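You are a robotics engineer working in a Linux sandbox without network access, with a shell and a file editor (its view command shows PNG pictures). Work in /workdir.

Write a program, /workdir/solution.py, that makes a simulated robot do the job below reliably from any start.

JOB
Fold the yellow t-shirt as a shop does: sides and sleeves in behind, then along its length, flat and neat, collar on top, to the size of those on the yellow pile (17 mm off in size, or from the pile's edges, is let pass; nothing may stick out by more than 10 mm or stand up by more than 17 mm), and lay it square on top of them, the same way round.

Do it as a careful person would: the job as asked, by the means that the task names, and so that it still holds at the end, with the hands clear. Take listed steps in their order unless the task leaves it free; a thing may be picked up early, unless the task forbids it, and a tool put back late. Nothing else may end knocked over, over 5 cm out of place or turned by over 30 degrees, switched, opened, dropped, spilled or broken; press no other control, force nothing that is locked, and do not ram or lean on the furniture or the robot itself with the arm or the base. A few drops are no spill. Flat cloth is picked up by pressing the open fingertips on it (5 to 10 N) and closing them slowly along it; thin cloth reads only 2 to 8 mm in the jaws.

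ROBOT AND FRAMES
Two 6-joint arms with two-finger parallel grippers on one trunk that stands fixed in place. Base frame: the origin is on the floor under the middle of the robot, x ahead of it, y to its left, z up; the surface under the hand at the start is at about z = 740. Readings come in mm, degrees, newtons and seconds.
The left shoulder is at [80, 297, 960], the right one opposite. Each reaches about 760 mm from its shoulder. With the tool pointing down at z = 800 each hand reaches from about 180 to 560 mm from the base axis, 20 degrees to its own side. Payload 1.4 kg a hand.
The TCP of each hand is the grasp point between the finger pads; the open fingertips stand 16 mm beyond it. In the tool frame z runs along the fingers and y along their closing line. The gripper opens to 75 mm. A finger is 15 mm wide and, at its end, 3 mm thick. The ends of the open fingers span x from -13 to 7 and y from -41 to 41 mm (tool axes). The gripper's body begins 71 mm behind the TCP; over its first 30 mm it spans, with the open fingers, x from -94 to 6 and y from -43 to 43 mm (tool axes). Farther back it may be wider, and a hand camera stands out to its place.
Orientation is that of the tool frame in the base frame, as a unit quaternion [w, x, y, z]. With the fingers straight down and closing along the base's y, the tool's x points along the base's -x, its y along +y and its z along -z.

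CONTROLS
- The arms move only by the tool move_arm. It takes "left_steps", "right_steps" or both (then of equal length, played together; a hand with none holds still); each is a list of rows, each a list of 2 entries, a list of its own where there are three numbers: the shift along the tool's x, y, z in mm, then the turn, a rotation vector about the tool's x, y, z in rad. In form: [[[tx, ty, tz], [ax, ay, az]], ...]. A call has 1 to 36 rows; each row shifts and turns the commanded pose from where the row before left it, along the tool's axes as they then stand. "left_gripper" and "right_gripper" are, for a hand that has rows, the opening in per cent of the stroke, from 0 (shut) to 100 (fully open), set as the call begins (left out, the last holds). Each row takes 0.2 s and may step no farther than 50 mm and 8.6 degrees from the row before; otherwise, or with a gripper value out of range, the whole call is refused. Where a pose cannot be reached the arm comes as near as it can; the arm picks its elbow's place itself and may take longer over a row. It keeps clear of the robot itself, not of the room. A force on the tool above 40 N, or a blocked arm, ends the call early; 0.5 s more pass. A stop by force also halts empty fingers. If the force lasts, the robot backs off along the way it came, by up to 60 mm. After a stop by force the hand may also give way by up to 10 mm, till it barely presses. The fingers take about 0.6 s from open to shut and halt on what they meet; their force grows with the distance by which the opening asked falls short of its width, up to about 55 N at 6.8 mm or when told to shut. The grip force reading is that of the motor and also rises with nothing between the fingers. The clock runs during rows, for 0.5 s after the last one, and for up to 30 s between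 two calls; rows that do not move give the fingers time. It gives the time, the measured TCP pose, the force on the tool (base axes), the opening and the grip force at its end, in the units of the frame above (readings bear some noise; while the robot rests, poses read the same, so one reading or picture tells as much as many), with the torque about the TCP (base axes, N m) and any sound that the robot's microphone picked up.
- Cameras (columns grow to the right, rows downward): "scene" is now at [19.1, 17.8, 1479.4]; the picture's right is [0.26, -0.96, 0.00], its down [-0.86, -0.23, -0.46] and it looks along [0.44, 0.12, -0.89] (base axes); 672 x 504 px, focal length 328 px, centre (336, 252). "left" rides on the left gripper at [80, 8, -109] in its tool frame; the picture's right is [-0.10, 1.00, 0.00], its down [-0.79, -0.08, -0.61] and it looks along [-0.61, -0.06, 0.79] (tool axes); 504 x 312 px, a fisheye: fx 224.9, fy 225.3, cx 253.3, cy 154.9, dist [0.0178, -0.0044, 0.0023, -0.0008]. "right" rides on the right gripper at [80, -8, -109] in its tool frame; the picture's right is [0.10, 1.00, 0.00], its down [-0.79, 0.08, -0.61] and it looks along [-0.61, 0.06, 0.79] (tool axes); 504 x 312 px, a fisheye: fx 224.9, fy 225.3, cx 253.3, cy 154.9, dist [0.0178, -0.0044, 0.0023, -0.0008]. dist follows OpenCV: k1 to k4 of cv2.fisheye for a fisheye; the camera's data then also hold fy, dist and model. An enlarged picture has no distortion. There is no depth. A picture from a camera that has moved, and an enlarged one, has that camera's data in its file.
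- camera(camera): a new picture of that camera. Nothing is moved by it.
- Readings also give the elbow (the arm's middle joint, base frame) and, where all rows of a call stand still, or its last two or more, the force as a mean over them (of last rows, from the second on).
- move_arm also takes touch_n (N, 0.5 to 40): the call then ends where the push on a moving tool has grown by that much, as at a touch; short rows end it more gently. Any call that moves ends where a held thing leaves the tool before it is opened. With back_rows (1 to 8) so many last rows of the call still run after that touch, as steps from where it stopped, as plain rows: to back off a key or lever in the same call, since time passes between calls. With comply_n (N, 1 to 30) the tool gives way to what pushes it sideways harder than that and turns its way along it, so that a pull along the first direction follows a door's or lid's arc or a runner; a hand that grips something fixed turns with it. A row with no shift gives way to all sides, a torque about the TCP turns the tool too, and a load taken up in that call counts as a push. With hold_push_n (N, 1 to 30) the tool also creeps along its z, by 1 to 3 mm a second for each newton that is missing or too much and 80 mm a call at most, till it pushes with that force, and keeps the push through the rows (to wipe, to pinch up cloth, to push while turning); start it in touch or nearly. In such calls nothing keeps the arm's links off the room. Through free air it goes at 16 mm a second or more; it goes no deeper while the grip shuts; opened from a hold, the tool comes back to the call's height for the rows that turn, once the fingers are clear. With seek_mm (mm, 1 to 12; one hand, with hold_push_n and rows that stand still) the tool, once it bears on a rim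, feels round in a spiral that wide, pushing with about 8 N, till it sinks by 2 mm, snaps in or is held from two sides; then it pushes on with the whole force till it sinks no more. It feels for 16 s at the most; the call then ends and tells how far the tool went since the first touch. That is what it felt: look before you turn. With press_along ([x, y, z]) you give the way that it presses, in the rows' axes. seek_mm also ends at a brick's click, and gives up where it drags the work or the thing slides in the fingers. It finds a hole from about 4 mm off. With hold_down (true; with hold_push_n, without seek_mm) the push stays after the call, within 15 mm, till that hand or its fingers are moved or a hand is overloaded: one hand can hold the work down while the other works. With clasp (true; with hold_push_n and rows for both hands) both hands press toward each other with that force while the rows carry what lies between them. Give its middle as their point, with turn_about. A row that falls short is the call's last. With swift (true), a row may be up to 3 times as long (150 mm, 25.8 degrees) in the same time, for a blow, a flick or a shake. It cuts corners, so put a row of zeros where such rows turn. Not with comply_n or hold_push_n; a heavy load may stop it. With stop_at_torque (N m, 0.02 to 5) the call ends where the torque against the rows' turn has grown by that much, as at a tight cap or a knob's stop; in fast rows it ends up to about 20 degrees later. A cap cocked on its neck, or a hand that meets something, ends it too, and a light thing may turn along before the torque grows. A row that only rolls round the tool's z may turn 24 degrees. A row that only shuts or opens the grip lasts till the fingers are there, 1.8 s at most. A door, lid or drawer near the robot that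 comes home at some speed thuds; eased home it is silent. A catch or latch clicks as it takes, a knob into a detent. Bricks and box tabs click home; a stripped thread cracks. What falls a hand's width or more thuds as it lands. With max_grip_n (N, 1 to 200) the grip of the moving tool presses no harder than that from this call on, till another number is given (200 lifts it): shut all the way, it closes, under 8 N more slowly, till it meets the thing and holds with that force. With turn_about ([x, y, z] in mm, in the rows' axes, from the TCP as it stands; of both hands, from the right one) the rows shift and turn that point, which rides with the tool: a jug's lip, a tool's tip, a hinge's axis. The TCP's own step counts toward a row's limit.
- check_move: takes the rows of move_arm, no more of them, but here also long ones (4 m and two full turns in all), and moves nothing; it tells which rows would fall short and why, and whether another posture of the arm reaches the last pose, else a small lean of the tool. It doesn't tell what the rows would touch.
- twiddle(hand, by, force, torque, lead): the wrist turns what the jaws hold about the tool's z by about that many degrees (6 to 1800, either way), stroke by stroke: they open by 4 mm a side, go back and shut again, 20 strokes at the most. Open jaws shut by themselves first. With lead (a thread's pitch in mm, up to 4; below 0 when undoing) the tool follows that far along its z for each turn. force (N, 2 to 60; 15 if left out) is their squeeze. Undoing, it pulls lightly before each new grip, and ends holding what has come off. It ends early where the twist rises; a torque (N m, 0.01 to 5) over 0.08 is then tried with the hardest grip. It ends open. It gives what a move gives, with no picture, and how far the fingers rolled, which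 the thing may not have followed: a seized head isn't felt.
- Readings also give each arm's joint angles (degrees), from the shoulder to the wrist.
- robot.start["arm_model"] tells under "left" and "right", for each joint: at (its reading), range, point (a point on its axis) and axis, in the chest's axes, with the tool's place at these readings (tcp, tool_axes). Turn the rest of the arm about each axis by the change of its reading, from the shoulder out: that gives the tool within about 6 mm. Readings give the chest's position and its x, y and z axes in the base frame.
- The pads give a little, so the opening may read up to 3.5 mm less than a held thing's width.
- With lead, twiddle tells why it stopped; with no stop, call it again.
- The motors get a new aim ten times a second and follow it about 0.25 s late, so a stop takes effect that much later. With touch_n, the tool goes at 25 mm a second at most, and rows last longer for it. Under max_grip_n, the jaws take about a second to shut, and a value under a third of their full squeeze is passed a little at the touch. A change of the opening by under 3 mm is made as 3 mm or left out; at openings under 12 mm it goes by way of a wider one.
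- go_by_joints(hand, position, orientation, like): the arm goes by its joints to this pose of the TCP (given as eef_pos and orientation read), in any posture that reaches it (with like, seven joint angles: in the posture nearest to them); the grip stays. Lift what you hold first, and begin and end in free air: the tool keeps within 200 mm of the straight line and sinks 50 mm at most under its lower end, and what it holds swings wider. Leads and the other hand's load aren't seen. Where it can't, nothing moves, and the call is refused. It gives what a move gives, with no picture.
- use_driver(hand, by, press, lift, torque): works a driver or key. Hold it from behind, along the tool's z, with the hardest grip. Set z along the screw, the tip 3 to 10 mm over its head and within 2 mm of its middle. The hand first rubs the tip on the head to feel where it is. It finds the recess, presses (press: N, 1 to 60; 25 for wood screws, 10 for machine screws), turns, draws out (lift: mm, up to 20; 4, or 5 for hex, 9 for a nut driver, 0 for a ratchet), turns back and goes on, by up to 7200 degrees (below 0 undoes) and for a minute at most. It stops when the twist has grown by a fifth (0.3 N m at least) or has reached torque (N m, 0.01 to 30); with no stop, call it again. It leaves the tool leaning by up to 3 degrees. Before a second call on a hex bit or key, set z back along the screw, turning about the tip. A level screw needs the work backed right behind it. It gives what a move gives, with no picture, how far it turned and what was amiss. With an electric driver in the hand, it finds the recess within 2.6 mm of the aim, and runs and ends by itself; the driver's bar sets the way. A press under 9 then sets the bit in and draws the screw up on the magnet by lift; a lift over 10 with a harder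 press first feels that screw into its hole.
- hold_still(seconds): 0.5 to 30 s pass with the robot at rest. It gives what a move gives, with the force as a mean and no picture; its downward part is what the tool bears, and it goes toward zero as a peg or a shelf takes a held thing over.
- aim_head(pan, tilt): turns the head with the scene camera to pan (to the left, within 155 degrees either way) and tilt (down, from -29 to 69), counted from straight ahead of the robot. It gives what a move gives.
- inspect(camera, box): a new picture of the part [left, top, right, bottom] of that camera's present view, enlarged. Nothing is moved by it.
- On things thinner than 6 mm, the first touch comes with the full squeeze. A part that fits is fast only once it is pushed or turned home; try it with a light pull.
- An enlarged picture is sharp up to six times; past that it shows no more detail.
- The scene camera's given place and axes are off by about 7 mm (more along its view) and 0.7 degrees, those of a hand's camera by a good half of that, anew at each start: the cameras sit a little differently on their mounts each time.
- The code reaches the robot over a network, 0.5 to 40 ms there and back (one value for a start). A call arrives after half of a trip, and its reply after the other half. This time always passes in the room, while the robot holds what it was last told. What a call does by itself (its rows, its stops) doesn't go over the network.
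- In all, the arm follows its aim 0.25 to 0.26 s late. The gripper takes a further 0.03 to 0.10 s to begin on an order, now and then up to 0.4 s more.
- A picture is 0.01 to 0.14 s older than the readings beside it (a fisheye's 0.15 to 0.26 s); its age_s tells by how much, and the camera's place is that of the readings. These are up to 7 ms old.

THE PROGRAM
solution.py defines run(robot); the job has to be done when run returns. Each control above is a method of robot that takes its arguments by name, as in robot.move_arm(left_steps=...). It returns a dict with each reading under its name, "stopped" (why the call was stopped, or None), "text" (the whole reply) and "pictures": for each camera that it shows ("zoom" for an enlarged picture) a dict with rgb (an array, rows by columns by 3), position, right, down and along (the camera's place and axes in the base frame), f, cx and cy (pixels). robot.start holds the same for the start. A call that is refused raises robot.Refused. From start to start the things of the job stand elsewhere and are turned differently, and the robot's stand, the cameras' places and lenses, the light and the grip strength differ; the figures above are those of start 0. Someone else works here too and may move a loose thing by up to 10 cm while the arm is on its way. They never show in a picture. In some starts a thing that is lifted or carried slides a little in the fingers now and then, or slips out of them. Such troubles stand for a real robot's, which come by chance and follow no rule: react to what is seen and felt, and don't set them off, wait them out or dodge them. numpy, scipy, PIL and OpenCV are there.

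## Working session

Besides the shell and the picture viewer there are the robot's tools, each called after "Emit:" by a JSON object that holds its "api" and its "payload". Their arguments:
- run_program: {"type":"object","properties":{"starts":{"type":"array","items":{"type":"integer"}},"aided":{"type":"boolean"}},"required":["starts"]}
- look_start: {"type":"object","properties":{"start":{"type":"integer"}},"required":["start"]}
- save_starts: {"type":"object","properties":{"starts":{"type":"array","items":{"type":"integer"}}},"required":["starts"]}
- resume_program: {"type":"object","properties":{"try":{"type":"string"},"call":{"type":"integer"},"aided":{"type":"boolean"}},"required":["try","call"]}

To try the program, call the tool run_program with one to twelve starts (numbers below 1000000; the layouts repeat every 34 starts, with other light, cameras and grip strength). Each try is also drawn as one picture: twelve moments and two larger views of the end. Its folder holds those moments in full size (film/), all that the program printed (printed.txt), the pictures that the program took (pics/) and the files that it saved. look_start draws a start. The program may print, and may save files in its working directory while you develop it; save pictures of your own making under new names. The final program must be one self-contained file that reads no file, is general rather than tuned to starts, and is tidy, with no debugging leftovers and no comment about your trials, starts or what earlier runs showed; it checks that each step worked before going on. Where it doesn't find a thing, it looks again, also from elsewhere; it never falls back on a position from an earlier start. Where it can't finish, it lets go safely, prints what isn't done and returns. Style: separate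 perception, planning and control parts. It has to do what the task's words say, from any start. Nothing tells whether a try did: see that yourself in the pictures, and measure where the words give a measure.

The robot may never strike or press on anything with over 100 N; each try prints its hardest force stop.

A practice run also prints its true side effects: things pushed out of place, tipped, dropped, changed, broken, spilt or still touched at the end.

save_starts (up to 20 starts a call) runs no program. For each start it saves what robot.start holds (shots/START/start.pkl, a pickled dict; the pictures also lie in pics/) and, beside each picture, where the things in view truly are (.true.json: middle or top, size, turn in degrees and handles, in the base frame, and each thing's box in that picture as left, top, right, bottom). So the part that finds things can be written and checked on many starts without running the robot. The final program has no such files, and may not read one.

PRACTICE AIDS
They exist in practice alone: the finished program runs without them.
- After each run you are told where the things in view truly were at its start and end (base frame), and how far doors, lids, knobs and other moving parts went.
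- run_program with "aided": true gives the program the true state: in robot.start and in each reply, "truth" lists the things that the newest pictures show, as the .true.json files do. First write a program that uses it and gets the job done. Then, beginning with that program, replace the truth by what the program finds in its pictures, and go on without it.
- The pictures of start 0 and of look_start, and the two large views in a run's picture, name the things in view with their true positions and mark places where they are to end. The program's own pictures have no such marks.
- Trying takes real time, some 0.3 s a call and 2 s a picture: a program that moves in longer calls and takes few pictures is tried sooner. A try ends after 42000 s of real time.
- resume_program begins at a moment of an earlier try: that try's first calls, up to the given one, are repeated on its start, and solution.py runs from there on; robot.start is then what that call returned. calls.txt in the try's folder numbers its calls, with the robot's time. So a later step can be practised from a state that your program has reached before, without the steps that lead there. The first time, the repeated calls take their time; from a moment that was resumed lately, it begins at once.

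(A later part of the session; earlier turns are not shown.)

```bash
cd /workdir/dev; cat f3.py
```

```text
# ---------------------------------------------------------------- planning: the cloth

PARK = {"left": Goal(np.array([150.0, 540, 1000]), 70, 10, slack=1),
        "right": Goal(np.array([90.0, -540, 1000]), -82, 10, slack=1)}
THINNEST, THICKEST = 0.8, 13.0      # what the jaws read with cloth between them
BOTH_LAYERS = 2.55                  # and at least with the shirt's front and back
GYRATION = 80.0                     # the folded shirt's radius of gyration


def above(xy, height):
    return np.r_[xy, TABLE_Z + height]


@dataclass
class Pinch:
    """How cloth is taken up: the open fingertips press on it at the goal, and close."""
    goal: Goal
    opening: float = 40.0
    scoop: np.ndarray = None        # how the hand shifts while they close, if it is steered then
    least: float = THINNEST         # a thinner hold lacks a layer
    deeper: tuple = (0, 0, 0)       # how the goal shifts after a miss,
    wider: float = 6.0              # and how the opening grows
    thick: bool = False             # the fingers come down on many layers
    clear: tuple = (0, 0, 0)        # the way aside that frees a finger from under them

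    def again(self):
        return replace(self, goal=self.goal.but(self.deeper), opening=self.opening + self.wider,
                       least=0.96 * self.least)


@dataclass
class Hold:
    """A pinch that has taken, and how the hand then stood."""
    pinch: Pinch
    stance: Goal

    @property
    def xy(self):
        return self.stance.tip[:2]

    def finger(self, side):
        """Where the left (side 1) or right (side -1) finger came down."""
        goal = self.pinch.goal
        return goal.tip[:2] + side * self.pinch.opening / 2 * direction(goal.heading + 90)


class Turn:
    """Turns the open shirt on the table, held at the ends of a diagonal, till its collar points to the right."""

    stage = OPEN
    ANGLE, HEIGHT, DIAGONAL, STEPS = -84.0, 6.0, -42.0, 6
    SPOTS = {"left": [(30, 135)], "right": [(362, -165), (325, -205), (280, -185), (230, -135)]}
    LEANS = {"left": 5, "right": 20}

    def __init__(self, shirt, pile, chains):
        self.start, self.end = shirt.frame, self._place(shirt)
        self.frames = self._frames(pile)
        self.pinches = {hand: Pinch(self._easiest_goal(shirt, hand, chains[hand])) for hand in HANDS}
        self.pinches["left"].least = BOTH_LAYERS
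        self.away = [{hand: UP * 55 for hand in HANDS}]

    @classmethod
    def _place(cls, shirt):
        return Frame.through(OPEN_MIDDLE, (np.clip(shirt.frame.put(OPEN_MIDDLE)[0], 470, 490), 165), cls.ANGLE)

    @classmethod
    def is_needed(cls, shirt):
        off = np.linalg.norm(cls._place(shirt).put(OPEN_MIDDLE) - shirt.frame.put(OPEN_MIDDLE))
        return off > 70 or abs(shirt.frame.angle - cls.ANGLE) > 14

    def _frames(self, pile):
        """The shirt's places on its way: it is shifted mostly along the held diagonal, and keeps off the pile."""
        angles = np.linspace(self.start.angle, self.end.angle, self.STEPS + 1)
        ways = direction((angles[1:] + angles[:-1]) / 2 + self.DIAGONAL).T
        ease = [np.outer(way, way) + 0.12 * np.eye(2) for way in ways]
        rim, edge = cKDTree(along_outline(pile.put(rectangle(-6, 223, 95)), 10)), along_outline(OPEN_OUTLINE, 10)
        frames, middle = [self.start], self.start.put(OPEN_MIDDLE)
        for i, angle in enumerate(angles[1:-1]):
            middle = middle + ease[i] @ np.linalg.solve(sum(ease[i:]), self.end.put(OPEN_MIDDLE) - middle)
            places = [Frame.through(OPEN_MIDDLE, middle + (0, aside), angle) for aside in range(0, 121, 6)]
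            frames.append(next((frame for frame in places if rim.query(frame.put(edge))[0].min() > 30), places[-1]))
            middle = frames[-1].put(OPEN_MIDDLE)
        return frames + [self.end]

    def _way(self, goal):
        """The goals of a hand that starts at this one."""
        spot = self.start.local(goal.tip[:2])
        return [Goal(above(frame.put(spot), self.HEIGHT), goal.heading + frame.angle - self.start.angle, goal.lean,
                     slack=0.6 * (frame is not self.start)) for frame in self.frames]

    def _easiest_goal(self, shirt, hand, chain):
        options = []
        for spot in self.SPOTS[hand]:
            goals = [Goal(above(shirt.at(spot), 2), heading, self.LEANS[hand]) for heading in range(-100, 141, 20)]
            options.append(min(((chain.cost(self._way(goal)[::3]), goal) for goal in goals), key=lambda x: x[0]))
            note(f"  hold {hand} {spot} cost {options[-1][0]:.0f} heading {options[-1][1].heading}")
            if options[-1][0] < 25:
                break
        return min(options, key=lambda option: option[0])[1]

    def route(self, holds):
        ways = [self._way(replace(holds[hand].pinch.goal, tip=holds[hand].stance.tip)) for hand in HANDS]
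        return [dict(zip(HANDS, goals)) for goals in zip(*ways)]


class Flip:
    """Lifts the shirt by the line of its first fold and lays it on its face, so that this side falls on its back."""

    stage, end = FLAPPED, Frame.through(OPEN_MIDDLE, (530, 70), -135)
    SPOTS = {"left": (26, -96), "right": (394, -99)}
    STRETCH, LEAN = 16.0, 12.0
    LAYING = ((362, 380), (362, 352), (300, 320), (215, 240), (45, 42))      # how far short of the end, and how high

    def __init__(self, shirt):
        self.start, self.aim = shirt.frame, self.end.moved((0, -27))      # the hanging cloth lands beyond the aim
        self.pinches = {hand: Pinch(Goal(above(shirt.at(spot), 2), self.start.angle + 180, self.LEAN),
                                    least=BOTH_LAYERS, deeper=np.r_[3 * SIDE[hand] * self.start.u, 0])
                        for hand, spot in self.SPOTS.items()}
        self.away = [{hand: np.r_[12 * self.end.v, 55] for hand in HANDS}]

    def _line(self, holds, frame, height, slack=1.0):
        """Both hands on the fold's line of a shirt in this frame, holding it taut."""
        span = np.linalg.norm(holds["left"].xy - holds["right"].xy) + self.STRETCH
        spots = {"left": (26, 92), "right": (26 + span, 96)}
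        return {hand: Goal(above(frame.put(spot), height), frame.angle + 180, self.LEAN, slack=slack)
                for hand, spot in spots.items()}

    def rise(self, holds):
        low, top = self.start.moved((0, -152)), self.aim.moved((0, -self.LAYING[0][0]))
        route = [{hand: hold.pinch.goal.but(np.r_[20 * self.start.v, 60], slack=0.5) for hand, hold in holds.items()}]
        for shift, turn, height in (0.15, 0.1, 190), (0.5, 0.5, 310), (1, 1, self.LAYING[0][1]):
            middle = (1 - shift) * low.put(OPEN_MIDDLE) + shift * top.put(OPEN_MIDDLE)
            frame = Frame.through(OPEN_MIDDLE, middle, (1 - turn) * low.angle + turn * top.angle)
            route.append(self._line(holds, frame, height))
        return route

    def descent(self, holds):
        route = [self._line(holds, self.aim.moved((0, -short)), height) for short, height in self.LAYING[1:]]
        return route + [self._line(holds, self.aim, 14, 0.5)]


class SideFold:
    """Folds the second side and its sleeve over the shirt's back, to the width of the pile."""

    stage = STRIP
    WIDTHS, LENGTH = (179, 188), 400      # at the hem, and this far from it
    RIM = {"left": (16, -164.5), "right": (322, -251)}      # the hem's corner and the sleeve's end
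    INSIDE, OPENING = 28.0, 42.0
    DROPS = {"left": 24.0, "right": 50.0}      # the heights at which they are let go
    RELEASE = {"left": 50.0, "right": 68.0}

    def __init__(self, shirt):
        self.start = start = shirt.frame
        self.far_edge = shirt.side_edge(start, 1, (10, self.LENGTH))
        u = np.array([0, self.LENGTH])
        hem, chest = start.at(u, np.polyval(line_fit(*self.far_edge), u) - self.WIDTHS)
        self.line = Frame(hem, start.angle + wrap(bearing(chest - hem) - start.angle))
        self.end = self.line.moved((0, FOLDED_WIDTH / 2))
        tips = {hand: above(shirt.at(spot) + (self.INSIDE - self.OPENING / 2) * start.v, 2)
                for hand, spot in self.RIM.items()}
        self.pinches = {
            "left": Pinch(Goal(tips["left"], start.angle + 180, 8), self.OPENING, deeper=np.r_[4 * start.v, 0]),
            "right": Pinch(Goal(tips["right"], start.angle + 180, 8, -2.5), self.OPENING, least=1.85,
                           deeper=np.r_[10 * start.v, 0])}
        self.away = [{hand: np.r_[12 * start.v, 50] for hand in HANDS}]

    def _drawn_by(self, now, u):
        """How far closing the fingers has drawn the shirt toward them."""
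        along, edge = now.side_edge(self.start, 1, (10, self.LENGTH))
        change = edge - np.interp(along, *self.far_edge)
        sound = np.abs(change) < 40
        note(f"  far edge moved {change[::43]}")
        return np.clip(np.polyval(line_fit(along[sound], change[sound]), u), -28, 5) if sound.sum() > 200 else 0.0

    def _arc(self, hold, drop, now):
        u, v = self.line.local(hold.finger(-1))
        radius, drawn = max(-v, 35), self._drawn_by(now, u)
        for share in 0.14, 0.32, 0.52, 0.72, 0.88, 1:
            angle = share * (np.pi - np.arcsin((drop - 18) / radius))
            height = 8 + 10 * share + (0.8 + 0.2 * share ** 3) * radius * np.sin(angle)
            height = max(height, drop + 5) if 0.5 < share < 1 else height
            across = drawn - radius * np.cos(angle) - 3 * share - (self.OPENING / 2 + drawn) * (1 - share) ** 3
            yield replace(hold.pinch.goal, tip=above(self.line.at(u, across), height), tilt=0, slack=0.4)

    def route(self, holds, now):
        arcs = [self._arc(holds[hand], self.DROPS[hand], now) for hand in HANDS]
        return [dict(zip(HANDS, goals)) for goals in zip(*arcs)]


class LengthFold:
    """Lifts the collar end by the shoulders, draws the shirt to where there is room, and lays it over on the hem."""

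    stage = PACKET
    LENGTH, DROP, RELEASE = 238.0, 55.0, 68.0      # the length along the cloth, which the bend shortens
    INSIDE, OPENING = 42.0, 54.0
    DRAWN_TO, TRAIL = np.array([220.0, -50.0]), 240.0
    SLACK = {"left": 15.0, "right": -11.0}         # how far beyond the inner finger the cloth is in effect held
    ASIDE = 5.0                                    # the collar end comes to lie this far to the right of its aim

    def __init__(self, strip):
        self.start, self.fold = strip.frame, strip.length - self.LENGTH
        self.end = self._folded(self.start)
        self.across, self.pinches, self.held = {}, {}, {}
        stances = {"left": (4, 33, 6, TABLE_Z), "right": (3, 25, -3, TABLE_Z + 36)}
        for hand, (height, lean, tilt, floor) in stances.items():
            side = -SIDE[hand]
            self.across[hand] = v = np.median(strip.sides[side][1][-35:-5]) - 17.5 * side
            tip = above(self.start.at(np.interp(v, *strip.collar_end) - self.INSIDE + self.OPENING / 2, v), height)
            self.pinches[hand] = Pinch(Goal(tip, wrap(self.start.angle - 90 * side), lean, tilt, 0.02, floor), self.OPENING,
                                       scoop=np.r_[-14 * self.start.u, -2] * (hand == "left"), least=2.15,
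                                       deeper=np.r_[-5 * self.start.u - 4 * side * self.start.v, 0])

    def _folded(self, hem):
        return Frame(hem.at(self.fold, 0), wrap(hem.angle + 180))

    @property
    def away(self):
        return [{hand: np.r_[10 * self.end.u + 12 * SIDE[hand] * self.end.v, 45] for hand in HANDS}]

    def _pair(self, frame, u, height, rise, spread=4.0, tilt=0.0):
        """Both hands on the collar end, which is at u in the frame and points up at the angle `rise`."""
        goals, middle = {}, np.mean(list(self.held.values()))
        for hand, pinch in self.pinches.items():
            ahead, up = (self.held[hand] - middle) * direction(rise)
            tip = above(frame.at(u + ahead, self.across[hand] - SIDE[hand] * spread), height + up)
            goals[hand] = replace(pinch.goal, tip=tip, heading=pinch.goal.heading + wrap(frame.angle - self.start.angle),
                                  tilt=tilt * SIDE[hand], slack=0.3)
        return goals

    def draw(self, holds):
        """The route to where there is room, and the frame in which the hem's half is then expected."""
        self.held = {hand: self.start.local(hold.finger(SIDE[hand]))[0] + self.SLACK[hand]
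                     for hand, hold in holds.items()}
        held = np.mean(list(self.held.values()))
        route = [self._pair(self.start, held + 20, 30, 10, 1, 3), self._pair(self.start, held + 34, 150, 40, tilt=3)]
        lifted = self.start.at(held + 34, 0)
        way = self.DRAWN_TO - lifted
        off = np.radians(wrap(self.start.angle - bearing(way)))
        for share in 0.33, 0.67, 1:
            swing = 2 * np.arctan(np.tan(off / 2) * np.exp(-share * np.linalg.norm(way) / self.TRAIL)) - off
            frame = Frame(lifted + share * way, self.start.angle + np.degrees(swing))
            route.append(self._pair(frame, 0, 150 + 35 * share, 50, tilt=3))
        return route, frame.moved((95 - held, 0))

    def lay(self, hem):
        """The route that lays the collar end over on the hem's half, which lies in this frame."""
        self.end = self._folded(hem)
        radius = np.mean(list(self.held.values())) - self.fold
        last = np.sqrt(radius ** 2 - (self.DROP - 25) ** 2)
        steps = ((hem.local(self.DRAWN_TO)[0] - self.fold - 12, 184, 60), (40, 178, 85), (-40, 165, 110),
                 (-0.62 * radius, 125, 135), (-0.9 * last, 80, 160), (-last, self.DROP, 180))
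        return [self._pair(hem.moved((0, self.ASIDE)), self.fold + u, height, rise) for u, height, rise in steps]


class EdgePull:
    """Pulls the folded shirt with the right hand, which holds all layers of its left (1) or right (-1) side."""

    stage = PACKET
    OPENING, OUTSIDE, RELEASE = 54.0, 11.0, 30.0
    ON_TABLE, ON_PILE = (TABLE_Z, 14, 14), (PILE_TOP_Z + 3, 6, 22)      # ground, tilt, scoop

    def __init__(self, packet, start, end, side, at, on_pile):
        """One finger comes down on the cloth; the other, beside it and lower, slides under it as the jaws close."""
        self.start, self.end, self.side = start, end, side
        self.ground, tilt, scoop = self.ON_PILE if on_pile else self.ON_TABLE
        half, rise = (self.OPENING / 2 + np.array([0, 3])) * direction(tilt)
        tip = np.r_[start.at(at, packet.side_at(side, at) - side * (half - self.OUTSIDE)), self.ground + rise]
        self.pinches = {"right": Pinch(Goal(tip, start.angle, 10, -side * tilt, floor=self.ground + 36), self.OPENING,
                                       scoop=np.r_[-side * scoop * start.v, 0.7 * (2 - rise)], least=4.3,
                                       deeper=np.r_[2 * side * start.v, 0] * on_pile, wider=4 * on_pile, thick=True,
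                                       clear=np.r_[30 * side * start.v, 0])}
        self.away = [{"right": np.r_[side * out * end.v, up]} for out, up in ((10, 25), (48, 80))]

    def _holding(self, hold, xy, z, angle, tilt):
        """The hand's goal while the held edge runs at this angle."""
        heading = hold.stance.heading + angle - self.start.angle
        return {"right": Goal(np.r_[xy, z], heading, hold.stance.lean, -self.side * tilt, floor=self.ground + 16, firm=1)}


def arc_frame(start, end, share):
    """The frame that far along the one steady curve which leads from start to end."""
    turn, chord = wrap(end.angle - start.angle), end.origin - start.origin
    length = share * np.linalg.norm(chord) * np.sinc(share * turn / 360) / np.sinc(turn / 360)
    return Frame(start.origin + length * direction(bearing(chord) + turn * (share - 1) / 2), start.angle + share * turn)


class Slide(EdgePull):
    """Pulls the folded shirt along one steady curve, low over the table or the pile."""

    def __init__(self, packet, start, end, side, at, on_pile):
        super().__init__(packet, start, end, side, at, on_pile)
        self.lift, self.tilt, self.step = (10, 10, 10) if on_pile else (21, 18, 24)

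    def route(self, hold):
        grip, z = self.start.local(hold.xy), hold.stance.tip[2] + self.lift
        count = int(np.linalg.norm(self.end.put(grip) - hold.xy) / self.step) + 1
        frames = [arc_frame(self.start, self.end, share) for share in np.linspace(0, 1, count + 1)]
        heights = [z] * count + [min(z, hold.stance.tip[2] + 13)]
        return [self._holding(hold, frame.put(grip), height, frame.angle, self.tilt) for frame, height in zip(frames, heights)]


@dataclass
class Corner:
    """A corner on the folded shirt's right side to tow it by; all in the shirt's frame."""
    grip: tuple         # where it is held
    sag: tuple          # the hanging cloth comes to lie as if it were held this far from there
    tail: tuple         # the corner across from it
    span: float         # the length of the hanging cloth between the two
    swing: float        # how far the shirt turns as the corner is lifted
    aside: tuple        # how far beside the shirt's place the tow aims
    drag: float         # how far it draws the pile's top shirt to the right
    parallax: tuple     # how far the print of the held shirt seems to lie off
    sense: int          # -1 mirrors the ways
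    cost: float

    def near_tail(self, u, v):
        return (np.abs(u - self.tail[0]) < 75) & (v > 10)

    def lifted(self, frame):
        return frame.moved((0, 0), self.swing, self.grip)


FOLD_CORNER = Corner((50, -70), (-17, 9), (200, 68), 213, 0, (-10, 0), 1, (5, 1.5), 1, 0)
COLLAR_CORNER = Corner((158, -68), (12, -14), (25, 68), 195, 10, (-2, 1), 7, (-3, -12), -1, 3.5)


class Steering:
    """Finds the hand's path onto the pile along which the tail, following like a trailer, comes to its place too."""

    HEIGHTS = (14, 26, 40, 58, 280, 330, 410), (58, 76, 96, 100, 100, 76, 24)      # by the distance left
    SHARES = np.linspace(0, 1, 25)
    BOWS = np.array([(a, b) for a in np.arange(-150, 151, 15.0) for b in np.arange(-180, 91, 10.0)])

    def __init__(self, end, corner, grip, base):
        grip = np.add(grip, corner.sag)
        self.goal, self.tail_goal, self.sense, self.base = end.put(grip), end.put(corner.tail), corner.sense, base
        self.length, self.diagonal = corner.span, bearing(corner.tail - grip)
        self.back = direction(end.angle + self.diagonal)

    def left(self, hand):
        return np.linalg.norm(hand - self.goal, axis=-1)

    def trail(self, paths, tail, drift=1):
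        """Where the tail is at each point of the hand's paths. The lifted corner makes it drift to one side."""
        tails, left = [np.broadcast_to(tail, paths[:, 0].shape)], self.left(paths[:, 1:])
        rise = np.interp(left, *self.HEIGHTS) - np.interp(left, (15, 190), (52, -18))
        reaches = np.sqrt(self.length ** 2 - rise ** 2)
        steps = np.linalg.norm(np.diff(paths, axis=1), axis=2)
        turns = drift * self.sense * np.interp(left, (170, 210), (-2.5, -12)) * steps / reaches
        for hand, reach, turn in zip(paths.swapaxes(0, 1)[1:], reaches.T, turns.T):
            way = tails[-1] - hand
            tails.append(hand + (np.minimum(reach, np.linalg.norm(way, axis=1)) * direction(bearing(way) + turn)).T)
        return np.stack(tails, 1)

    def steer(self, hand, tail):
        """The best of many bowed paths, and its cost. A pull too far off the diagonal would crease the shirt."""
        s, chord = self.SHARES[:, None], self.goal - hand
        bows = self.BOWS * min(np.linalg.norm(chord) / 250, 1) ** 0.5
        offsets = 3 * s * (1 - s) * (bows[:, None, :1] * (1 - s) + bows[:, None, 1:] * s)
        paths = hand + s * chord + offsets * direction(bearing(chord) - 90 * self.sense)
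        tails, steps = self.trail(paths, tail), np.diff(paths, axis=1)
        slip = self.sense * wrap(bearing(steps) - bearing(paths - tails)[:, :-1])
        allowed = np.interp(self.left(paths[:, 1:]), (10, 50), (5, 30))
        strain = ((slip + 8) / 22) ** 2 + ((slip - np.clip(slip, -32, allowed)) / 6) ** 2
        overreach = np.maximum(np.linalg.norm(paths - self.base, axis=2).max(1) - 575, 0)
        miss = (tails[:, -1] - self.tail_goal) @ (self.back[::-1] * (-1, 1))
        costs = (miss / 3.5) ** 2 + (strain * np.linalg.norm(steps, axis=2)).sum(1) / 150 + (overreach / 8) ** 2
        probe(self, miss=miss[costs.argmin()], slip=slip[costs.argmin(), ::4], bows=bows[costs.argmin()], over=overreach[costs.argmin()])
        return paths[costs.argmin()], float(costs.min())


class Tow(EdgePull):
    """Draws the folded shirt onto the pile by a corner, lifted high enough not to push the pile along."""

    LOOKS, LAST = (210, 165, 125, 90), (58, 40, 26, 14)      # distances left: for looks at the tail, and at the end

    def __init__(self, packet, start, place, corner, base, on_pile):
        super().__init__(packet, start, place.moved(corner.aside), -1, corner.grip[0], on_pile)
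        self.corner, self.base = corner, base
        self.hold, self.steering, self.angle = None, None, start.angle

    def _goal(self, xy, height):
        return self._holding(self.hold, xy, TABLE_Z + height, self.angle, np.interp(height, (24, 58), (18, 24)))

    def begin(self, hold):
        """The route that lifts the corner, and the distances left at which the legs of the tow end."""
        self.hold, grip = hold, self.start.local(hold.xy)
        self.steering = Steering(self.end, self.corner, grip, self.base)
        hand = self.start.put(grip + self.corner.sag)
        left = self.steering.left(hand)
        heights = hold.stance.tip[2] - TABLE_Z + 15, np.interp(left, *Steering.HEIGHTS)
        note(f"  tow grip {grip} left {left:.0f} turn {self.end.angle - self.start.angle:.0f} clamp {hold.stance.heading - self.start.angle:.0f} {hold.stance.lean:.0f}")
        onward = hand + 8 * direction(self.start.angle + self.steering.diagonal + 180)
        return ([self._goal(hand, heights[0]), self._goal(onward, max(heights))],
                [look for look in self.LOOKS if look < left - 30] + [self.LAST[-1]])

    def leg(self, hand, shirt, until):
        """The route till this distance is left, and the frame in which the tail is then expected."""
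        steering, tail = self.steering, shirt.put(self.corner.tail)
        path, cost = steering.steer(hand, tail)
        note(f"  leg to {until} hand {self.end.local(hand) - self.end.local(steering.goal)} tail {self.end.local(tail) - self.corner.tail} dist {np.linalg.norm(tail - hand):.0f} cost {cost:.1f} {steering.probe}")
        left = np.minimum.accumulate(steering.left(path))
        tails = steering.trail(path[None], tail)[0]
        swing = np.unwrap(bearing(steering.trail(path[None], tail, drift=0)[0] - path), period=360)
        swing -= swing[0]
        angles = self.angle + swing + steering.SHARES * wrap(self.end.angle - self.angle - swing[-1])
        first = max(until, self.LAST[0])
        marks = np.r_[np.linspace(left[0], first, int(max(left[0] - first, 0) / 24) + 2)[1:], self.LAST[1:]]
        route = []
        for mark in marks[(marks >= until) & (marks < max(left[0], until + 1))]:
            *points, self.angle = (np.interp(-mark, -left, values) for values in (*path.T, *tails.T, angles))
            hand, tail = np.reshape(points, (2, 2))
            route.append(self._goal(hand, np.interp(mark, *Steering.HEIGHTS)))
        angle = self.angle + wrap(bearing(tail - hand) - steering.diagonal - self.angle)
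        return route, Frame.through(self.corner.tail, tail, angle)

    def lying(self, hand):
        """The shirt's frame if it was let go with the hand here."""
        return Frame.through(self.corner.grip, hand, self.angle)

    def finish(self, hand, printed):
        """The last pull along the diagonal, by what the print (if it was seen) shows to be missing."""
        way = -direction(self.steering.diagonal)
        off = offset(printed, self.end)[0] - self.corner.parallax if printed else -self.LAST[-1] * way
        length = np.clip(-(off * way) @ (2, 1) / (way ** 2 @ (2, 1)), 0, 35)
        note(f"  finish off {off} pull {length:.0f}")
        return [self._goal(hand + length * rotated(way, self.end.angle), Steering.HEIGHTS[1][0])]


def gap_between(a, b):
    """The room between two folded shirts, below zero where they overlap."""
    rim = a.put(along_outline(PACKET.outline, 10))
    beyond = np.abs(b.local(rim) - FOLDED_MIDDLE) - (FOLDED_LENGTH / 2, FOLDED_WIDTH / 2)
    return np.where(beyond.max(1) < 0, beyond.max(1), np.linalg.norm(np.maximum(beyond, 0), axis=1)).min()


def pull_point(start, end, v=-55.0):
    """Where along the line v the folded shirt has to be pulled to follow the steady curve from start to end."""
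    turn, chord = wrap(end.angle - start.angle), end.put(FOLDED_MIDDLE) - start.put(FOLDED_MIDDLE)
    ahead, aside = direction(bearing(chord) - start.angle - turn / 2)
    lever = GYRATION ** 2 * np.radians(turn) / (np.linalg.norm(chord) + 1e-6)
    return FOLDED_MIDDLE[0] + lever * aside + (v + lever * ahead) * ahead / min(aside, -0.05)


def tow_starts(start, place, corner, goal):
    """Frames close beside the pile that the folded shirt can be slid to; `goal` is where the corner has to go."""
    for turn in range(-10, 46, 5):
        for way in range(-60, 11, 7):
            for distance in range(200, 400, 10):
                frame = Frame.through(corner.grip, goal + distance * direction(place.angle + 90 + corner.sense * way),
                                      place.angle + corner.sense * turn)
                passing = (gap_between(arc_frame(start, frame, share), place) > 14 for share in (0.7, 0.8, 0.9))
                if gap_between(frame, place) > 22 and all(passing):
                    yield frame
                    break


def plan_approach(packet, place, base, eagerness):
    """The tow to this place on the pile, or the slide that has to come before it. Eagerness counts for the tow."""
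    options, start = [], packet.frame
    for corner in FOLD_CORNER, COLLAR_CORNER:
        steering = Steering(place.moved(corner.aside), corner, corner.grip, base)

        def tow_cost(frame):
            return corner.cost + steering.steer(frame.put(corner.grip), corner.lifted(frame).put(corner.tail))[1]

        options.append((tow_cost(start) - eagerness, Tow(packet, start, place, corner, base, False)))
        note(f"  direct {corner.sense} {options[-1][0]:.1f}")
        for frame in tow_starts(start, place, corner, steering.goal):
            wanted = pull_point(start, frame)
            at = np.clip(wanted, 45, 160)
            reaches = np.linalg.norm(frame.put([(at, -55), corner.grip]) - base, axis=1)
            overreach = (np.maximum(reaches - (600, 530), 0) / (15, 30)) ** 2
            near_robot = max(230 - frame.put(PACKET.outline)[:, 0].min(), 0)
            cost = tow_cost(frame) + overreach.sum() + near_robot / 10 + min(abs(wanted - at) / 15, 4)
            options.append((cost, Slide(packet, start, frame, -1, at, False)))
            probe(options[-1][1], corner=corner.sense, at=at, cost=cost, **steering.probe)
    return min(options, key=lambda option: option[0])[1]


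def misfit(shift, turn):
    """How far the folded shirt's ends and sides lie from the pile's, if it is off by this shift and turn."""
    return np.abs(shift) + 0.45 * np.multiply.outer(np.abs(np.radians(turn)), (FOLDED_WIDTH, FOLDED_LENGTH))


def offset(frame, place):
    """The shift of the folded shirt's middle from its place, and its turn."""
    return place.local(frame.put(FOLDED_MIDDLE)) - FOLDED_MIDDLE, wrap(frame.angle - place.angle)


def plan_nudge(packet, start, place, give=5.0):
    """The short slide on the pile that best squares the shirt up. The held edge gives before the rest follows."""
    (shift, turn), lengths, options = offset(start, place), np.arange(0, 61.0), []
    for side in 1, -1:
        for at in range(50, 171, 5):
            lever = np.array([at - FOLDED_MIDDLE[0], 60 * side])
            for slant in np.linspace(0, 1, 6):
                way = direction(90 * side + slant * wrap(bearing(lever) - 90 * side))
                spin = np.degrees(lever[0] * way[1] - lever[1] * way[0]) / GYRATION ** 2
                costs = np.linalg.norm(misfit(shift + lengths[:, None] * way, turn + spin * lengths), 4, axis=1)
                best = (costs + 0.03 * lengths).argmin()
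                end = start.moved((lengths[best] + give) * way, lengths[best] * spin, FOLDED_MIDDLE)
                options.append((costs[best] + 0.03 * lengths[best], end, side, at))
    return Slide(packet, start, *min(options, key=lambda option: option[0])[1:], True)


def place_on(pile, packet):
    """The frame in which the folded shirt lies square on the pile."""
    return Frame.through((packet.length / 2, 0), pile.put(PILE_MIDDLE), pile.angle)


def plan_overlook(pile, chain):
    """The goal from which the right hand's camera sees all of the pile between the open fingers."""
    goal = Goal(np.r_[pile.at(65, -18), PILE_TOP_Z + 185], pile.angle, -10, slack=0.3)
    lean = chain.goal(chain.solve(goal)[0], goal).lean
    return goal.but(np.r_[-np.clip(3 * (lean - goal.lean), 0, 70) * pile.u, 0])
```

```bash
cd /workdir/dev; cat f4.py; cat f5.py
```

```text
# ---------------------------------------------------------------- control

FRICTION = np.radians([0.33, 1.0, 1.15, 1.85, 1.2, 1.5])     # how far each joint trails its command
STIFFNESS = np.array([80, 80, 80, 10, 10, 10.0])              # N m for each radian that a joint is held back
FINGER_POINT = np.array([5.5, 2.5, 16.0])                     # a shut finger's point as the hand's camera sees it
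ROW_MM, ROW_RAD, CALL_ROWS, STROKE = 48.0, np.radians(8.3), 13, 75.0


class Arm:
    """One arm: what it was told, what it reads, and what pictures and touches say about its true place."""

    def __init__(self, start, hand):
        self.hand, self.chain = hand, Chain(start, hand)
        # The errors of the joints (6), of the base's place (2), and of the camera's place (3) and turn (3).
        self.errors, self.seen_at = np.zeros(14), None
        self.doubt = np.diag(np.r_[np.radians([0.9, 1.5, 1.5, 2.2, 1.6, 2.3]), 6, 6, 4, 4, 5, [0.006] * 3] ** 2)
        self.read(start)
        self.goal = Goal(np.zeros(3), 0.0)
        self.halted()

    def read(self, reply):
        self.reading = {"position": reply[self.hand + "_eef_pos"], "orientation": reply[self.hand + "_orientation"],
                        "like": reply[self.hand + "_joint angles"]}
        self.joints = np.radians(self.reading["like"])[Chain.JOINTS]
        self.push = reply[self.hand + "_contact_force"][2]
        self.opening = reply[self.hand + "_opening"]

    def halted(self):
        """The measured pose has become the commanded one."""
        self.command = np.array(self.reading["position"]), quaternion_matrix(self.reading["orientation"])
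        self.lead, self.goal = np.zeros(6), self.stance

    @property
    def q(self):
        """The joints as they truly stand."""
        return self.joints + self.errors[:6]

    @property
    def tip(self):
        return self.chain.tip(self.q)

    @property
    def stance(self):
        return self.chain.goal(self.q, self.goal)

    def is_near(self, q):
        turn = Rot.from_matrix(self.chain.forward(q)[1].T @ self.chain.forward(self.q)[1]).magnitude()
        return np.linalg.norm(self.chain.tip(q) - self.tip) < 18 and turn < np.radians(8)

    def friction(self, q):
        """The friction grows at shoulder and elbow with the reach."""
        beyond = max(np.linalg.norm(self.chain.tip(q)[:2] - self.chain.base) - 200, 0)
        return FRICTION * (1 + beyond * np.array([0, 0.0027, 0.0004, 0, 0, 0]))

    def bend(self, q, load):
        """How far the command must lie beyond this posture for the fingertips to press down with the load."""
        tcp, tool, points, axes = self.chain.forward(q)
        return cross(axes, tcp + tool @ TIP - points) @ UP * -load / 1000 / STIFFNESS

    def commands(self, postures, load):
        """The joint angles to command so that the joints, for all their friction, pass through these postures."""
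        now, lead, commands = self.q, self.lead, []
        for q in postures:
            way, band = q - now, self.friction(q)
            moves = np.abs(way) > np.radians(0.13)
            keeps = (lead * way > 0) & (np.abs(np.abs(lead) / band - 1.1) < 0.5) & (len(postures) <= 4)
            lead = np.where(moves & ~keeps, np.sign(way) * band, lead)
            now = np.where(moves, q, now)
            commands.append(now - self.errors[:6] + lead + self.bend(now, load))
        return commands

    def arrived(self, command, joints, load):
        """A call has ended with this commanded pose, made from these joint angles."""
        band = 1.6 * self.friction(self.q)
        self.command, self.lead = command, np.clip(joints - self.joints - self.bend(self.q, load), -band, band)

    def _true_pose(self, errors):
        return self.chain.forward(self.joints + errors[:6], np.r_[errors[6:8], 0])[:2]

    def true_camera(self, camera, errors=None):
        """The hand's camera where it truly is, if the arm has these errors."""
        errors = self.errors if errors is None else errors
        (read_tcp, read_tool), (tcp, tool) = self.chain.forward(self.joints)[:2], self._true_pose(errors)
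        true = copy.copy(camera)
        true.position = tcp + tool @ (read_tool.T @ (camera.position - read_tcp) + errors[8:11])
        true.axes = tool @ Rot.from_rotvec(errors[11:]).as_matrix() @ read_tool.T @ camera.axes
        return true

    def believe(self, errors, doubt):
        self.errors, self.doubt = errors, (doubt + doubt.T) / 2
        self.chain.shift, self.chain.offsets = np.r_[errors[6:8], 0], errors[:6]

    def _slopes(self, measure):
        steps = np.diag(np.sqrt(np.diag(self.doubt)) * 0.01)
        return np.array([(measure(self.errors + step) - measure(self.errors)) / step.sum() for step in steps]).T

    def _learn(self, measure, seen, noise):
        """A Kalman step, unless what was seen is past belief."""
        slopes, news = self._slopes(measure), seen - measure(self.errors)
        spread = slopes @ self.doubt @ slopes.T + noise ** 2 * np.eye(len(news))
        if news @ np.linalg.solve(spread, news) < 25:
            gain = self.doubt @ slopes.T @ np.linalg.inv(spread)
            self.believe(self.errors + gain @ news, self.doubt - gain @ slopes @ self.doubt)

    def learn_touch(self, z):
        """The fingertips rest on something at height z."""
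        note(f"  {self.hand} touch: off {self.tip[2] - z:.1f}")
        self._learn(lambda errors: self.chain.tip(self.joints + errors[:6])[2:], z, 2.5)

    def learn_fingers(self, camera):
        """How the camera sits on its mount, from where it sees the points of the empty fingers."""
        for side in -1, 1:
            def pixel(errors):
                tcp, tool = self._true_pose(errors)
                point = (FINGER_POINT + (0, self.opening / 2, 0)) * (1, side, 1)
                return self.true_camera(camera, errors).project(tcp + tool @ point)

            seen = fingertip_pixel(camera, pixel(self.errors))
            if seen is not None:
                self._learn(pixel, seen, 1.5)

    def learn_place(self, camera, field, z):
        """Where the arm truly is, from cloth edges that the scene camera has mapped. False if they don't match."""
        if self.seen_at is not None:
            moved = min(np.abs(self.joints - self.seen_at).max() / 0.4, 1.0)
            self.doubt = self.doubt + np.diag([np.radians(0.08 + 0.25 * moved) ** 2] * 6 + [0] * 8)
        pivot, true = self.tip, self.true_camera(camera)

        def move(errors):
            other = self.true_camera(camera, errors)
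            turn = other.axes @ true.axes.T
            return np.r_[other.position - pivot - turn @ (true.position - pivot), Rot.from_matrix(turn).as_rotvec()]

        slopes = self._slopes(move)
        prior = slopes @ self.doubt @ slopes.T
        change, posterior, agree = register(true, field, z, prior, pivot)
        note(f"  {self.hand} sees: change {change[:3]} {np.degrees(change[3:])} share {agree.mean():.2f} n {agree.sum()} surprise {change @ np.linalg.solve(prior, change):.0f}")
        if agree.mean() < 0.15 or agree.sum() < 80 or change @ np.linalg.solve(prior, change) > 70:
            return False
        gain = self.doubt @ slopes.T @ np.linalg.inv(prior)
        self.believe(self.errors + gain @ change, self.doubt - gain @ (prior - posterior) @ gain.T)
        self.seen_at = self.joints
        return True


class Motion:
    """Moves both arms together. Openings (mm) and loads (N) are given as {hand: value}."""

    def __init__(self, robot):
        self.robot = robot
        self.arms = {hand: Arm(robot.start, hand) for hand in HANDS}
        self.chains = {hand: arm.chain for hand, arm in self.arms.items()}

    def _read(self, reply):
        for arm in self.arms.values():
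            arm.read(reply)
        probe(self, t=reply["t"])

    def settle(self, hands):
        """Command the measured pose, so that it is known again what the arms are told."""
        for hand in hands:
            reading = {name: [float(x) for x in value] for name, value in self.arms[hand].reading.items()}
            try:
                self._read(self.robot.go_by_joints(hand=hand, **reading))
            except self.robot.Refused as refusal:
                note(f"  settle refused {refusal}")
                self._read(self.robot.hold_still(seconds=0.5))
            self.arms[hand].halted()

    def _call(self, rows, openings=None, **options):
        """One call with these rows for each hand. False if it was stopped or fell short."""
        options.update({hand + "_steps": steps for hand, steps in rows.items()})
        options.update({hand + "_gripper": 100 * openings[hand] / STROKE for hand in rows if openings})
        try:
            reply = self.robot.move_arm(**options)
        except self.robot.Refused as refusal:
            self._read(self.robot.hold_still(seconds=0.5))
            self.settle(rows)
            raise Setback(f"a move was refused ({refusal})") from refusal
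        self._read(reply)
        if reply["stopped"]:
            note(f"  STOP {reply['stopped']}")
            for arm in self.arms.values():
                arm.halted()
        elif any("hand out of reach" in name for name in reply):
            note(f"  SHORT {[(k[:5], v) for k, v in reply.items() if 'out of reach' in k]}")
            self.settle(rows)
        else:
            return True
        return False

    def _rows(self, commands):
        """Rows of {hand: (step, pose after it, joint angles aimed at)} that pass through the commands."""
        rows, last = [], {hand: self.arms[hand].command for hand in commands}
        for aims in zip(*commands.values()):
            steps = {}
            for hand, joints in zip(commands, aims):
                (place, tool), (tcp, axes) = last[hand], self.chains[hand].forward(joints)[:2]
                steps[hand] = tcp - place, Rot.from_matrix(tool.T @ axes).as_rotvec(), joints
            parts = 1 + int(max(max(np.linalg.norm(shift) / ROW_MM, np.linalg.norm(turn) / ROW_RAD)
                                for shift, turn, _ in steps.values()))
            for _ in range(parts):
                rows.append({})
                for hand, (shift, turn, joints) in steps.items():
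                    place, tool = last[hand]
                    last[hand] = place + shift / parts, tool @ Rot.from_rotvec(turn / parts).as_matrix()
                    rows[-1][hand] = [(tool.T @ shift / parts).tolist(), (turn / parts).tolist()], last[hand], joints
        return rows

    def follow(self, postures, openings=None, rest=0, loads=None):
        """Play lists of true postures, and then rest for so many rows. False if that ended early."""
        loads = loads or dict.fromkeys(postures, 0.0)
        rows = self._rows({hand: self.arms[hand].commands(way + way[-1:] * rest, loads[hand])
                           for hand, way in postures.items()})
        calls = -(-len(rows) // CALL_ROWS)
        for i in range(calls):
            part = rows[i * len(rows) // calls:(i + 1) * len(rows) // calls]
            if not self._call({hand: [row[hand][0] for row in part] for hand in postures}, openings):
                return False
            for hand in postures:
                self.arms[hand].arrived(*part[-1][hand][1:], loads[hand])
        return True

    def _arrive(self, postures, openings, rest):
        """Follow the postures through free air. False if the arms haven't come to the last ones."""
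        if not self.follow(postures, openings, rest):
            return False
        astray = [hand for hand, way in postures.items() if not self.arms[hand].is_near(way[-1])]
        if astray: note(f"  ASTRAY {[(h, self.arms[h].tip - self.chains[h].tip(postures[h][-1])) for h in astray]}")
        self.settle(astray)
        return not astray

    def _goal_rows(self, route, step):
        rows, starts = [], {hand: self.arms[hand].goal for hand in route[0]}
        for ends in route:
            count = max(starts[hand].rows_to(ends[hand], step) for hand in ends)
            rows += [{hand: starts[hand].toward(ends[hand], i / count) for hand in ends} for i in range(1, count + 1)]
            starts = ends
        return rows

    def _postures(self, rows, caution=0):
        postures, now = {hand: [] for hand in rows[0]}, {hand: arm.q for hand, arm in self.arms.items()}
        for row in rows:
            now = solve_both(self.chains, row, now, True, caution)
            for hand in row:
                postures[hand].append(now[hand])
        return postures

    def _aim_at(self, goals):
        for hand, goal in goals.items():
            self.arms[hand].goal = goal

    def nearest(self, rows):
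        """Which of the {hand: goal} the fingertips are nearest to."""
        return np.argmin([sum(np.linalg.norm(goal.tip - self.arms[hand].tip) for hand, goal in row.items()) for row in rows])

    def glide(self, route, step, openings=None, check=lambda: None):
        """Move the fingertips through a list of {hand: goal} in straight lines, at `step` mm a row."""
        rows = self._goal_rows(route, step)
        for caution in range(3):
            arrived = self._arrive(self._postures(rows, caution), openings, 0)
            check()
            if arrived:
                break
            rows = rows[self.nearest(rows):]
        if max(np.linalg.norm(goal.tip - self.arms[hand].tip) for hand, goal in route[-1].items()) > 35:
            raise Setback("an arm didn't get where it should")
        self._aim_at(route[-1])

    def feel(self, goals, step, **options):
        """A straight move that is meant to end in touch, and so may end early."""
        self.follow(self._postures(self._goal_rows([goals], step)), **options)
        self._aim_at(goals)

    def _swing(self, ends, clear=850.0):
        """Postures that lead by the joints to these, with the fingertips kept high on the way."""
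        count, postures = 2, {}
        for hand, end in ends.items():
            poses = [self.chains[hand].forward(q)[:2] for q in np.linspace(self.arms[hand].q, end, 9)]
            for (a, a_axes), (b, b_axes) in zip(poses, poses[1:]):
                rows = max(np.linalg.norm(b - a) / 40, Rot.from_matrix(a_axes.T @ b_axes).magnitude() / 0.125)
                count = max(count, int(np.ceil(8 * rows)))
        for hand, end in ends.items():
            arm, chain, postures[hand] = self.arms[hand], self.chains[hand], []
            for i, q in enumerate(np.linspace(arm.q, end, count + 1)[1:-1], 1):
                goal = chain.goal(q, Goal(arm.tip, 0.0, slack=0.3))
                height = min(clear, arm.tip[2] + 25 * i, chain.tip(end)[2] + 25 * (count - i))
                postures[hand].append(chain.solve(goal.but(UP * max(height - goal.tip[2], 0)), q)[0])
            postures[hand].append(end)
        return postures

    def gap(self, postures):
        return ball_gaps(*(arm.chain.balls(postures.get(hand, arm.q)) for hand, arm in self.arms.items())).min()

    def _safest_order(self, ends):
< truncated lines 298-354 >
...elf, hand, field, z):
        """Match what the hand sees with the distance field of the cloth's edge; if need be from higher up.

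        Gives the last picture. An arm that finds no match goes by what it has seen elsewhere.
        """
        arm = self.arms[hand]
        for attempt in range(3):
            if attempt:
                self.motion.travel({hand: arm.goal.but(UP * 45, slack=0.5)}, rest=2)
            camera = self.picture(hand)
            arm.learn_fingers(camera)
            if arm.learn_place(camera, field, z):
                break
        if arm.seen_at is None:
            raise Setback("a hand doesn't see the cloth where it should be")
        return arm.true_camera(camera)

    def _press(self, pinches, load):
        """Lower the open fingertips till they touch, and press."""
        goals = {hand: pinch.goal for hand, pinch in pinches.items()}
        for depth in 2, 7, 12, 17:
            self.motion.feel({hand: goal.but(-UP * depth) for hand, goal in goals.items()}, 9.5)
            goals = {hand: goal for hand, goal in goals.items()
                     if self.arms[hand].push < 5 and self.arms[hand].tip[2] < goal.tip[2] - depth + 5}
            if not goals:
                break
        self.motion.bear(dict.fromkeys(pinches, load))
        weak = [hand for hand in pinches if self.arms[hand].push < 0.8 * self.LOAD]
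        if weak:
            self.motion.bear(dict.fromkeys(weak, load))
        state(self.motion, f"press {depth} {weak}", pinches)
        for hand, pinch in pinches.items():
            arm, goal = self.arms[hand], pinch.goal
            if not pinch.thick and abs(arm.tip[2] - goal.tip[2]) < 14:
                arm.learn_touch(max(goal.tip[2] + 1, TABLE_Z + (arm.opening / 2 + 3) * abs(direction(goal.tilt)[1])))
            arm.goal = replace(goal, tip=arm.tip) if pinch.scoop is None else arm.stance

    def _close(self, pinches):
        shut, scoops = dict.fromkeys(pinches, 0.0), [np.linalg.norm(0 if p.scoop is None else p.scoop) for p in pinches.values()]
        if not any(scoops):
            return self.motion.grip(shut, max_grip_n=self.SQUEEZE)
        rows = 3 + any(pinch.thick for pinch in pinches.values())
        self.motion.feel({hand: self.arms[hand].goal.but(pinch.scoop) for hand, pinch in pinches.items()}, max(scoops) / rows,
                         openings=shut, rest=7 - rows, loads=dict.fromkeys(pinches, self.LOAD))

    def pinch(self, pinches):
        """Take the cloth up from over the goals, trying again where a hand misses it. Gives {hand: hold}."""
        holds = {}
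        for attempt in range(2 if any(pinch.thick for pinch in pinches.values()) else 4):
            self.motion.glide([{hand: pinch.goal.but(UP * (26 + 10 * pinch.thick)) for hand, pinch in pinches.items()}], 15,
                              {hand: pinch.opening for hand, pinch in pinches.items()})
            self._press(pinches, self.LOAD + attempt)
            peek(self, pinches)
            self._close(pinches)
            peek(self, pinches)
            note("  landed " + str({h: ((self.arms[h].tip - p.goal.tip).round(1), self.arms[h].opening, self.arms[h].push) for h, p in pinches.items()}))
            holds.update({hand: Hold(pinch, self.arms[hand].stance) for hand, pinch in pinches.items()
                          if pinch.least < self.arms[hand].opening < THICKEST})
            pinches = {hand: pinch.again() for hand, pinch in pinches.items() if hand not in holds}
            if not pinches:
                self.way = [{hand: self.arms[hand].goal for hand in holds}]
                return holds
            note("  MISSED " + str(list(pinches)))
            self.motion.grip(dict.fromkeys(pinches, 26.0))
            self.motion.glide([{hand: pinch.goal.but(UP * 48 + pinch.clear) for hand, pinch in pinches.items()}], 20)
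        raise Setback("the cloth can't be taken up")

    def _check_hold(self):
        if any(self.arms[hand].opening < THINNEST for hand in self.way[0]):
            raise Setback("the cloth has slipped out of the fingers")

    def carry(self, route, step):
        self.way += route
        self.motion.glide(route, step, check=self._check_hold)

    def release(self, away, openings=None):
        """Open the jaws, and leave by a list of {hand: shift from here}."""
        state(self.motion, "laid", away[0])
        self.way = []
        self.motion.grip(openings or dict.fromkeys(away[0], 40.0))
        self.motion.glide([{hand: self.arms[hand].goal.but(shift, slack=0.5) for hand, shift in row.items()} for row in away], 19)

    def put_back(self):
        """Let go of whatever is held: what hangs from two hands is first taken back the way it came."""
        way, self.way = self.way, []
        held = [hand for hand, arm in self.arms.items() if arm.opening < THICKEST]
        if way and len(way[0]) > 1 and max(arm.tip[2] for arm in self.arms.values()) > TABLE_Z + 70:
            back = way[self.motion.nearest(way)::-1]
            self.motion.glide(back[:-1] + [{hand: goal.but(UP * 15) for hand, goal in way[0].items()}], 25)
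        if held:
            self.release([dict.fromkeys(held, UP * 70)])


class Overlook:
    """Looks down on the pile with the right hand's camera, always from one place, so that its errors cancel."""

    def __init__(self, hands, mapped, packet):
        """`mapped` is the pile's frame as the scene camera has it."""
        self.hands, self.arm, self.mapped = hands, hands.arms["right"], mapped
        self.goal = plan_overlook(mapped, self.arm.chain)
        self._go()
        camera = hands.find_bearings("right", GRID.distance(GRID.fill(mapped.put(PILE_OUTLINE))), PILE_RIM_Z)
        self.goal, self.bearings = self.arm.goal, (self.arm.errors, self.arm.doubt)
        view = View(camera, PILE_RIM_Z)
        self.bare = GRID.distance(view.cloth & GRID.fill(mapped.put(rectangle(-25, 255, 120))))
        self.pile = find_pile(view, packet.frame.put(PACKET.outline)) or mapped
        shot("bare", camera, mapped=mapped, pile=self.pile, packet=packet)

    def _go(self):
        self.hands.motion.travel({"right": self.goal}, {"right": STROKE}, rest=2)

    def recall(self):
        """Go by the errors that the arm has over the pile."""
        self.arm.believe(*self.bearings)

    def find(self, packet, guess):
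        """The frame of the folded shirt on the pile, or None."""
        self.recall()
        self._go()
        camera = self.arm.true_camera(self.hands.picture("right"))
        found = packet.find_on_pile(camera, self.bare, guess)
        shot("survey", camera, guess=guess, found=found, pile=self.pile, packet=packet)
        return found


# ---------------------------------------------------------------- the job

class Job:
    """Does one step after the other, and looks after each what has become of the shirt."""

    SQUARE, PASSABLE, SIZE_SLACK = 12.0, 15.0, 17.0      # how far off is left alone, let pass, and allowed in size

    def __init__(self, robot):
        self.eyes, self.hands = Eyes(robot), Hands(robot)
        self.right = self.hands.arms["right"]
        self.undone = "the shirt isn't folded"

    def do(self):
        self.hands.park()
        packet = self.fold(self.eyes.search([(OPEN, range(-180, 180, 4))]))
        if max(abs(packet.length - FOLDED_LENGTH), abs(packet.width - FOLDED_WIDTH)) > self.SIZE_SLACK:
            print(f"The folded shirt measures {packet.length:.0f} by {packet.width:.0f} mm, which isn't the pile's size.")
        self.undone = "the shirt is folded, but isn't on the pile"
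        on_pile = self.bring_to_pile(packet)
        self.undone = "the shirt is folded and on the pile, but not square on it"
        self.square_up(*on_pile)
        self.hands.park()

    def recover(self, setback):
        print(f"Looking again: {setback}.")
        self.hands.put_back()
        self.hands.park()

    def attempt(self, shirt, plan, step):
        """Take the shirt up and do the step. Gives the shirt as it is seen afterwards."""
        places = [(plan.stage, plan.end), (shirt.stage, shirt.frame)]
        try:
            step(shirt, plan, self.take(shirt, plan))
            self.hands.park()
            places[0] = plan.stage, plan.end
        except Setback as setback:
            self.recover(setback)
            places.reverse()
        return self.eyes.find(places)

    def take(self, shirt, plan):
        self.hands.hover(plan.pinches)
        self.eyes.check_unmoved(shirt.view)
        for hand in plan.pinches:
            self.hands.find_bearings(hand, shirt.field, shirt.stage.z)
        return self.hands.pinch(plan.pinches)

    def fold(self, shirt):
        for _ in range(9):
            if shirt.stage is STRIP:
                shirt = self.attempt(shirt, LengthFold(shirt), self.fold_length)
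            elif shirt.stage is FLAPPED:
                shirt = self.attempt(shirt, SideFold(shirt), self.fold_side)
            elif Turn.is_needed(shirt):
                shirt = self.attempt(shirt, Turn(shirt, self.eyes.pile, self.hands.chains), self.turn)
            else:
                shirt = self.attempt(shirt, Flip(shirt), self.flip)
            if shirt.stage is PACKET:
                return shirt
        raise Setback(f"it is still {shirt.stage.name} after several tries")

    def turn(self, _, plan, holds):
        self.hands.carry(plan.route(holds), 25)
        self.hands.release(plan.away)

    def flip(self, _, plan, holds):
        self.hands.carry(plan.rise(holds), 35)
        self.hands.carry(plan.descent(holds), 25)
        self.hands.release(plan.away)

    def fold_side(self, shirt, plan, holds):
        self.hands.carry(plan.route(holds, self.eyes.glimpse(shirt.stage, shirt.frame)), 22)
        self.hands.release(plan.away, plan.RELEASE)

    def fold_length(self, strip, plan, holds):
        route, hem = plan.draw(holds)
        self.hands.carry(route, 22)
        hem = self.eyes.follow(strip, lambda u, v: u < 105, hem, 45, 21) or hem
        self.hands.carry(plan.lay(hem), 22)
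        self.hands.release(plan.away, dict.fromkeys(HANDS, plan.RELEASE))

    def slide(self, _, plan, holds):
        self.hands.carry(plan.route(holds["right"]), 30)
        self.hands.release(plan.away, {"right": plan.RELEASE})

    def tow(self, packet, plan, holds):
        route, legs = plan.begin(holds["right"])
        self.hands.carry(route, 25)
        shirt = plan.corner.lifted(plan.start)
        for until in legs:
            route, shirt = plan.leg(self.right.tip[:2], shirt, until)
            self.hands.carry(route, 30)
            state(self.hands.motion, f"left {until}", ["right"])
            if until in plan.LOOKS:
                shirt = self.eyes.follow(packet, plan.corner.near_tail, shirt, 30, 14) or shirt
        printed = self.look_for_print(packet, plan.end, 45)
        self.hands.carry(plan.finish(self.right.tip[:2], printed), 10)
        self.hands.release(plan.away, {"right": plan.RELEASE})

    def look_for_print(self, packet, guess, reach):
        around = guess.put(rectangle(-30 - reach, 255 + reach, 155 + reach))
        return packet.find_print(self.eyes.close_up(around, PILE_TOP_Z + PRINT_HEIGHT), guess, reach)

    def bring_to_pile(self, packet):
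        """Gives the folded shirt as it was last measured, the overlook, and about where the shirt now lies."""
        overlook = None
        for attempt in range(8):
            if not self.eyes.measure_pile(packet):
                continue
            if overlook is None or misfit(*offset(self.eyes.pile, overlook.mapped)).max() > 14:
                overlook = Overlook(self.hands, self.eyes.pile, packet)
            plan = plan_approach(packet, place_on(overlook.mapped, packet), self.right.chain.base, 2.5 + 4 * attempt)
            note(f"PLAN {type(plan).__name__} {getattr(plan, 'probe', '')} to {plan.end.put(FOLDED_MIDDLE)} {plan.end.angle:.0f}")
            if isinstance(plan, Slide):
                packet = self.attempt(packet, plan, self.slide)
                continue
            try:
                self.eyes.check_unmoved(self.eyes.pile_view)
                holds = self.take(packet, plan)
                overlook.recall()
                self.tow(packet, plan, holds)
                overlook.pile = overlook.pile.moved((0, -plan.corner.drag))
                return packet, overlook, plan.end
            except Setback as setback:
                lying = plan.lying(self.right.tip[:2]) if plan.hold else packet.frame
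                self.recover(setback)
            if gap_between(lying, plan.end) < -25:
                return packet, overlook, lying
            packet = self.eyes.find([(PACKET, lying)])
        raise Setback("it can't be brought there")

    def locate(self, packet, overlook, guess):
        """The frame of the shirt on the pile: from the overlook, or else with the scene camera's help."""
        found = overlook.find(packet, guess)
        if found is None:
            self.hands.park()
            printed = self.look_for_print(packet, guess, 100)
            found = printed and (overlook.find(packet, printed) or printed)
        if found is None:
            raise Setback("it can't be made out there")
        note(f"SURVEY {offset(found, place_on(overlook.pile, packet))} misfit {misfit(*offset(found, place_on(overlook.pile, packet)))}")
        return found

    def nudge(self, packet, start, place):
        """Pull the shirt on the pile toward its place. Gives the frame in which it is then expected."""
        if misfit(*offset(start, place)).max() < 60:
            plan, step = plan_nudge(packet, start, place), self.slide
        else:
            on_pile = (np.abs(offset(start.moved((-62, -94)), place)[0]) < (115, 95)).all()
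            plan, step = Tow(packet, start, place, FOLD_CORNER, self.right.chain.base, on_pile), self.tow
        note(f"NUDGE side {plan.side} at {start.local(plan.pinches['right'].goal.tip[:2])} by {offset(plan.end, start)}")
        try:
            self.hands.hover(plan.pinches)
            step(packet, plan, self.hands.pinch(plan.pinches))
        except Setback as setback:
            self.recover(setback)
            return start
        return plan.end

    def square_up(self, packet, overlook, guess):
        place = place_on(overlook.pile, packet)
        found = self.locate(packet, overlook, guess)
        for _ in range(3):
            if misfit(*offset(found, place)).max() > self.SQUARE:
                found = self.locate(packet, overlook, self.nudge(packet, found, place))
        off = misfit(*offset(found, place)).max()
        if off > self.PASSABLE:
            raise Setback(f"an edge lies {off:.0f} mm off")


def run(robot):
    job = Job(robot)
    try:
        job.do()
    except (Setback, robot.Refused) as setback:
        print(f"Not done: {job.undone} ({setback}).")
        for step in job.hands.put_back, job.hands.put_back, job.hands.park:
            with contextlib.suppress(Setback, robot.Refused):
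                step()
```

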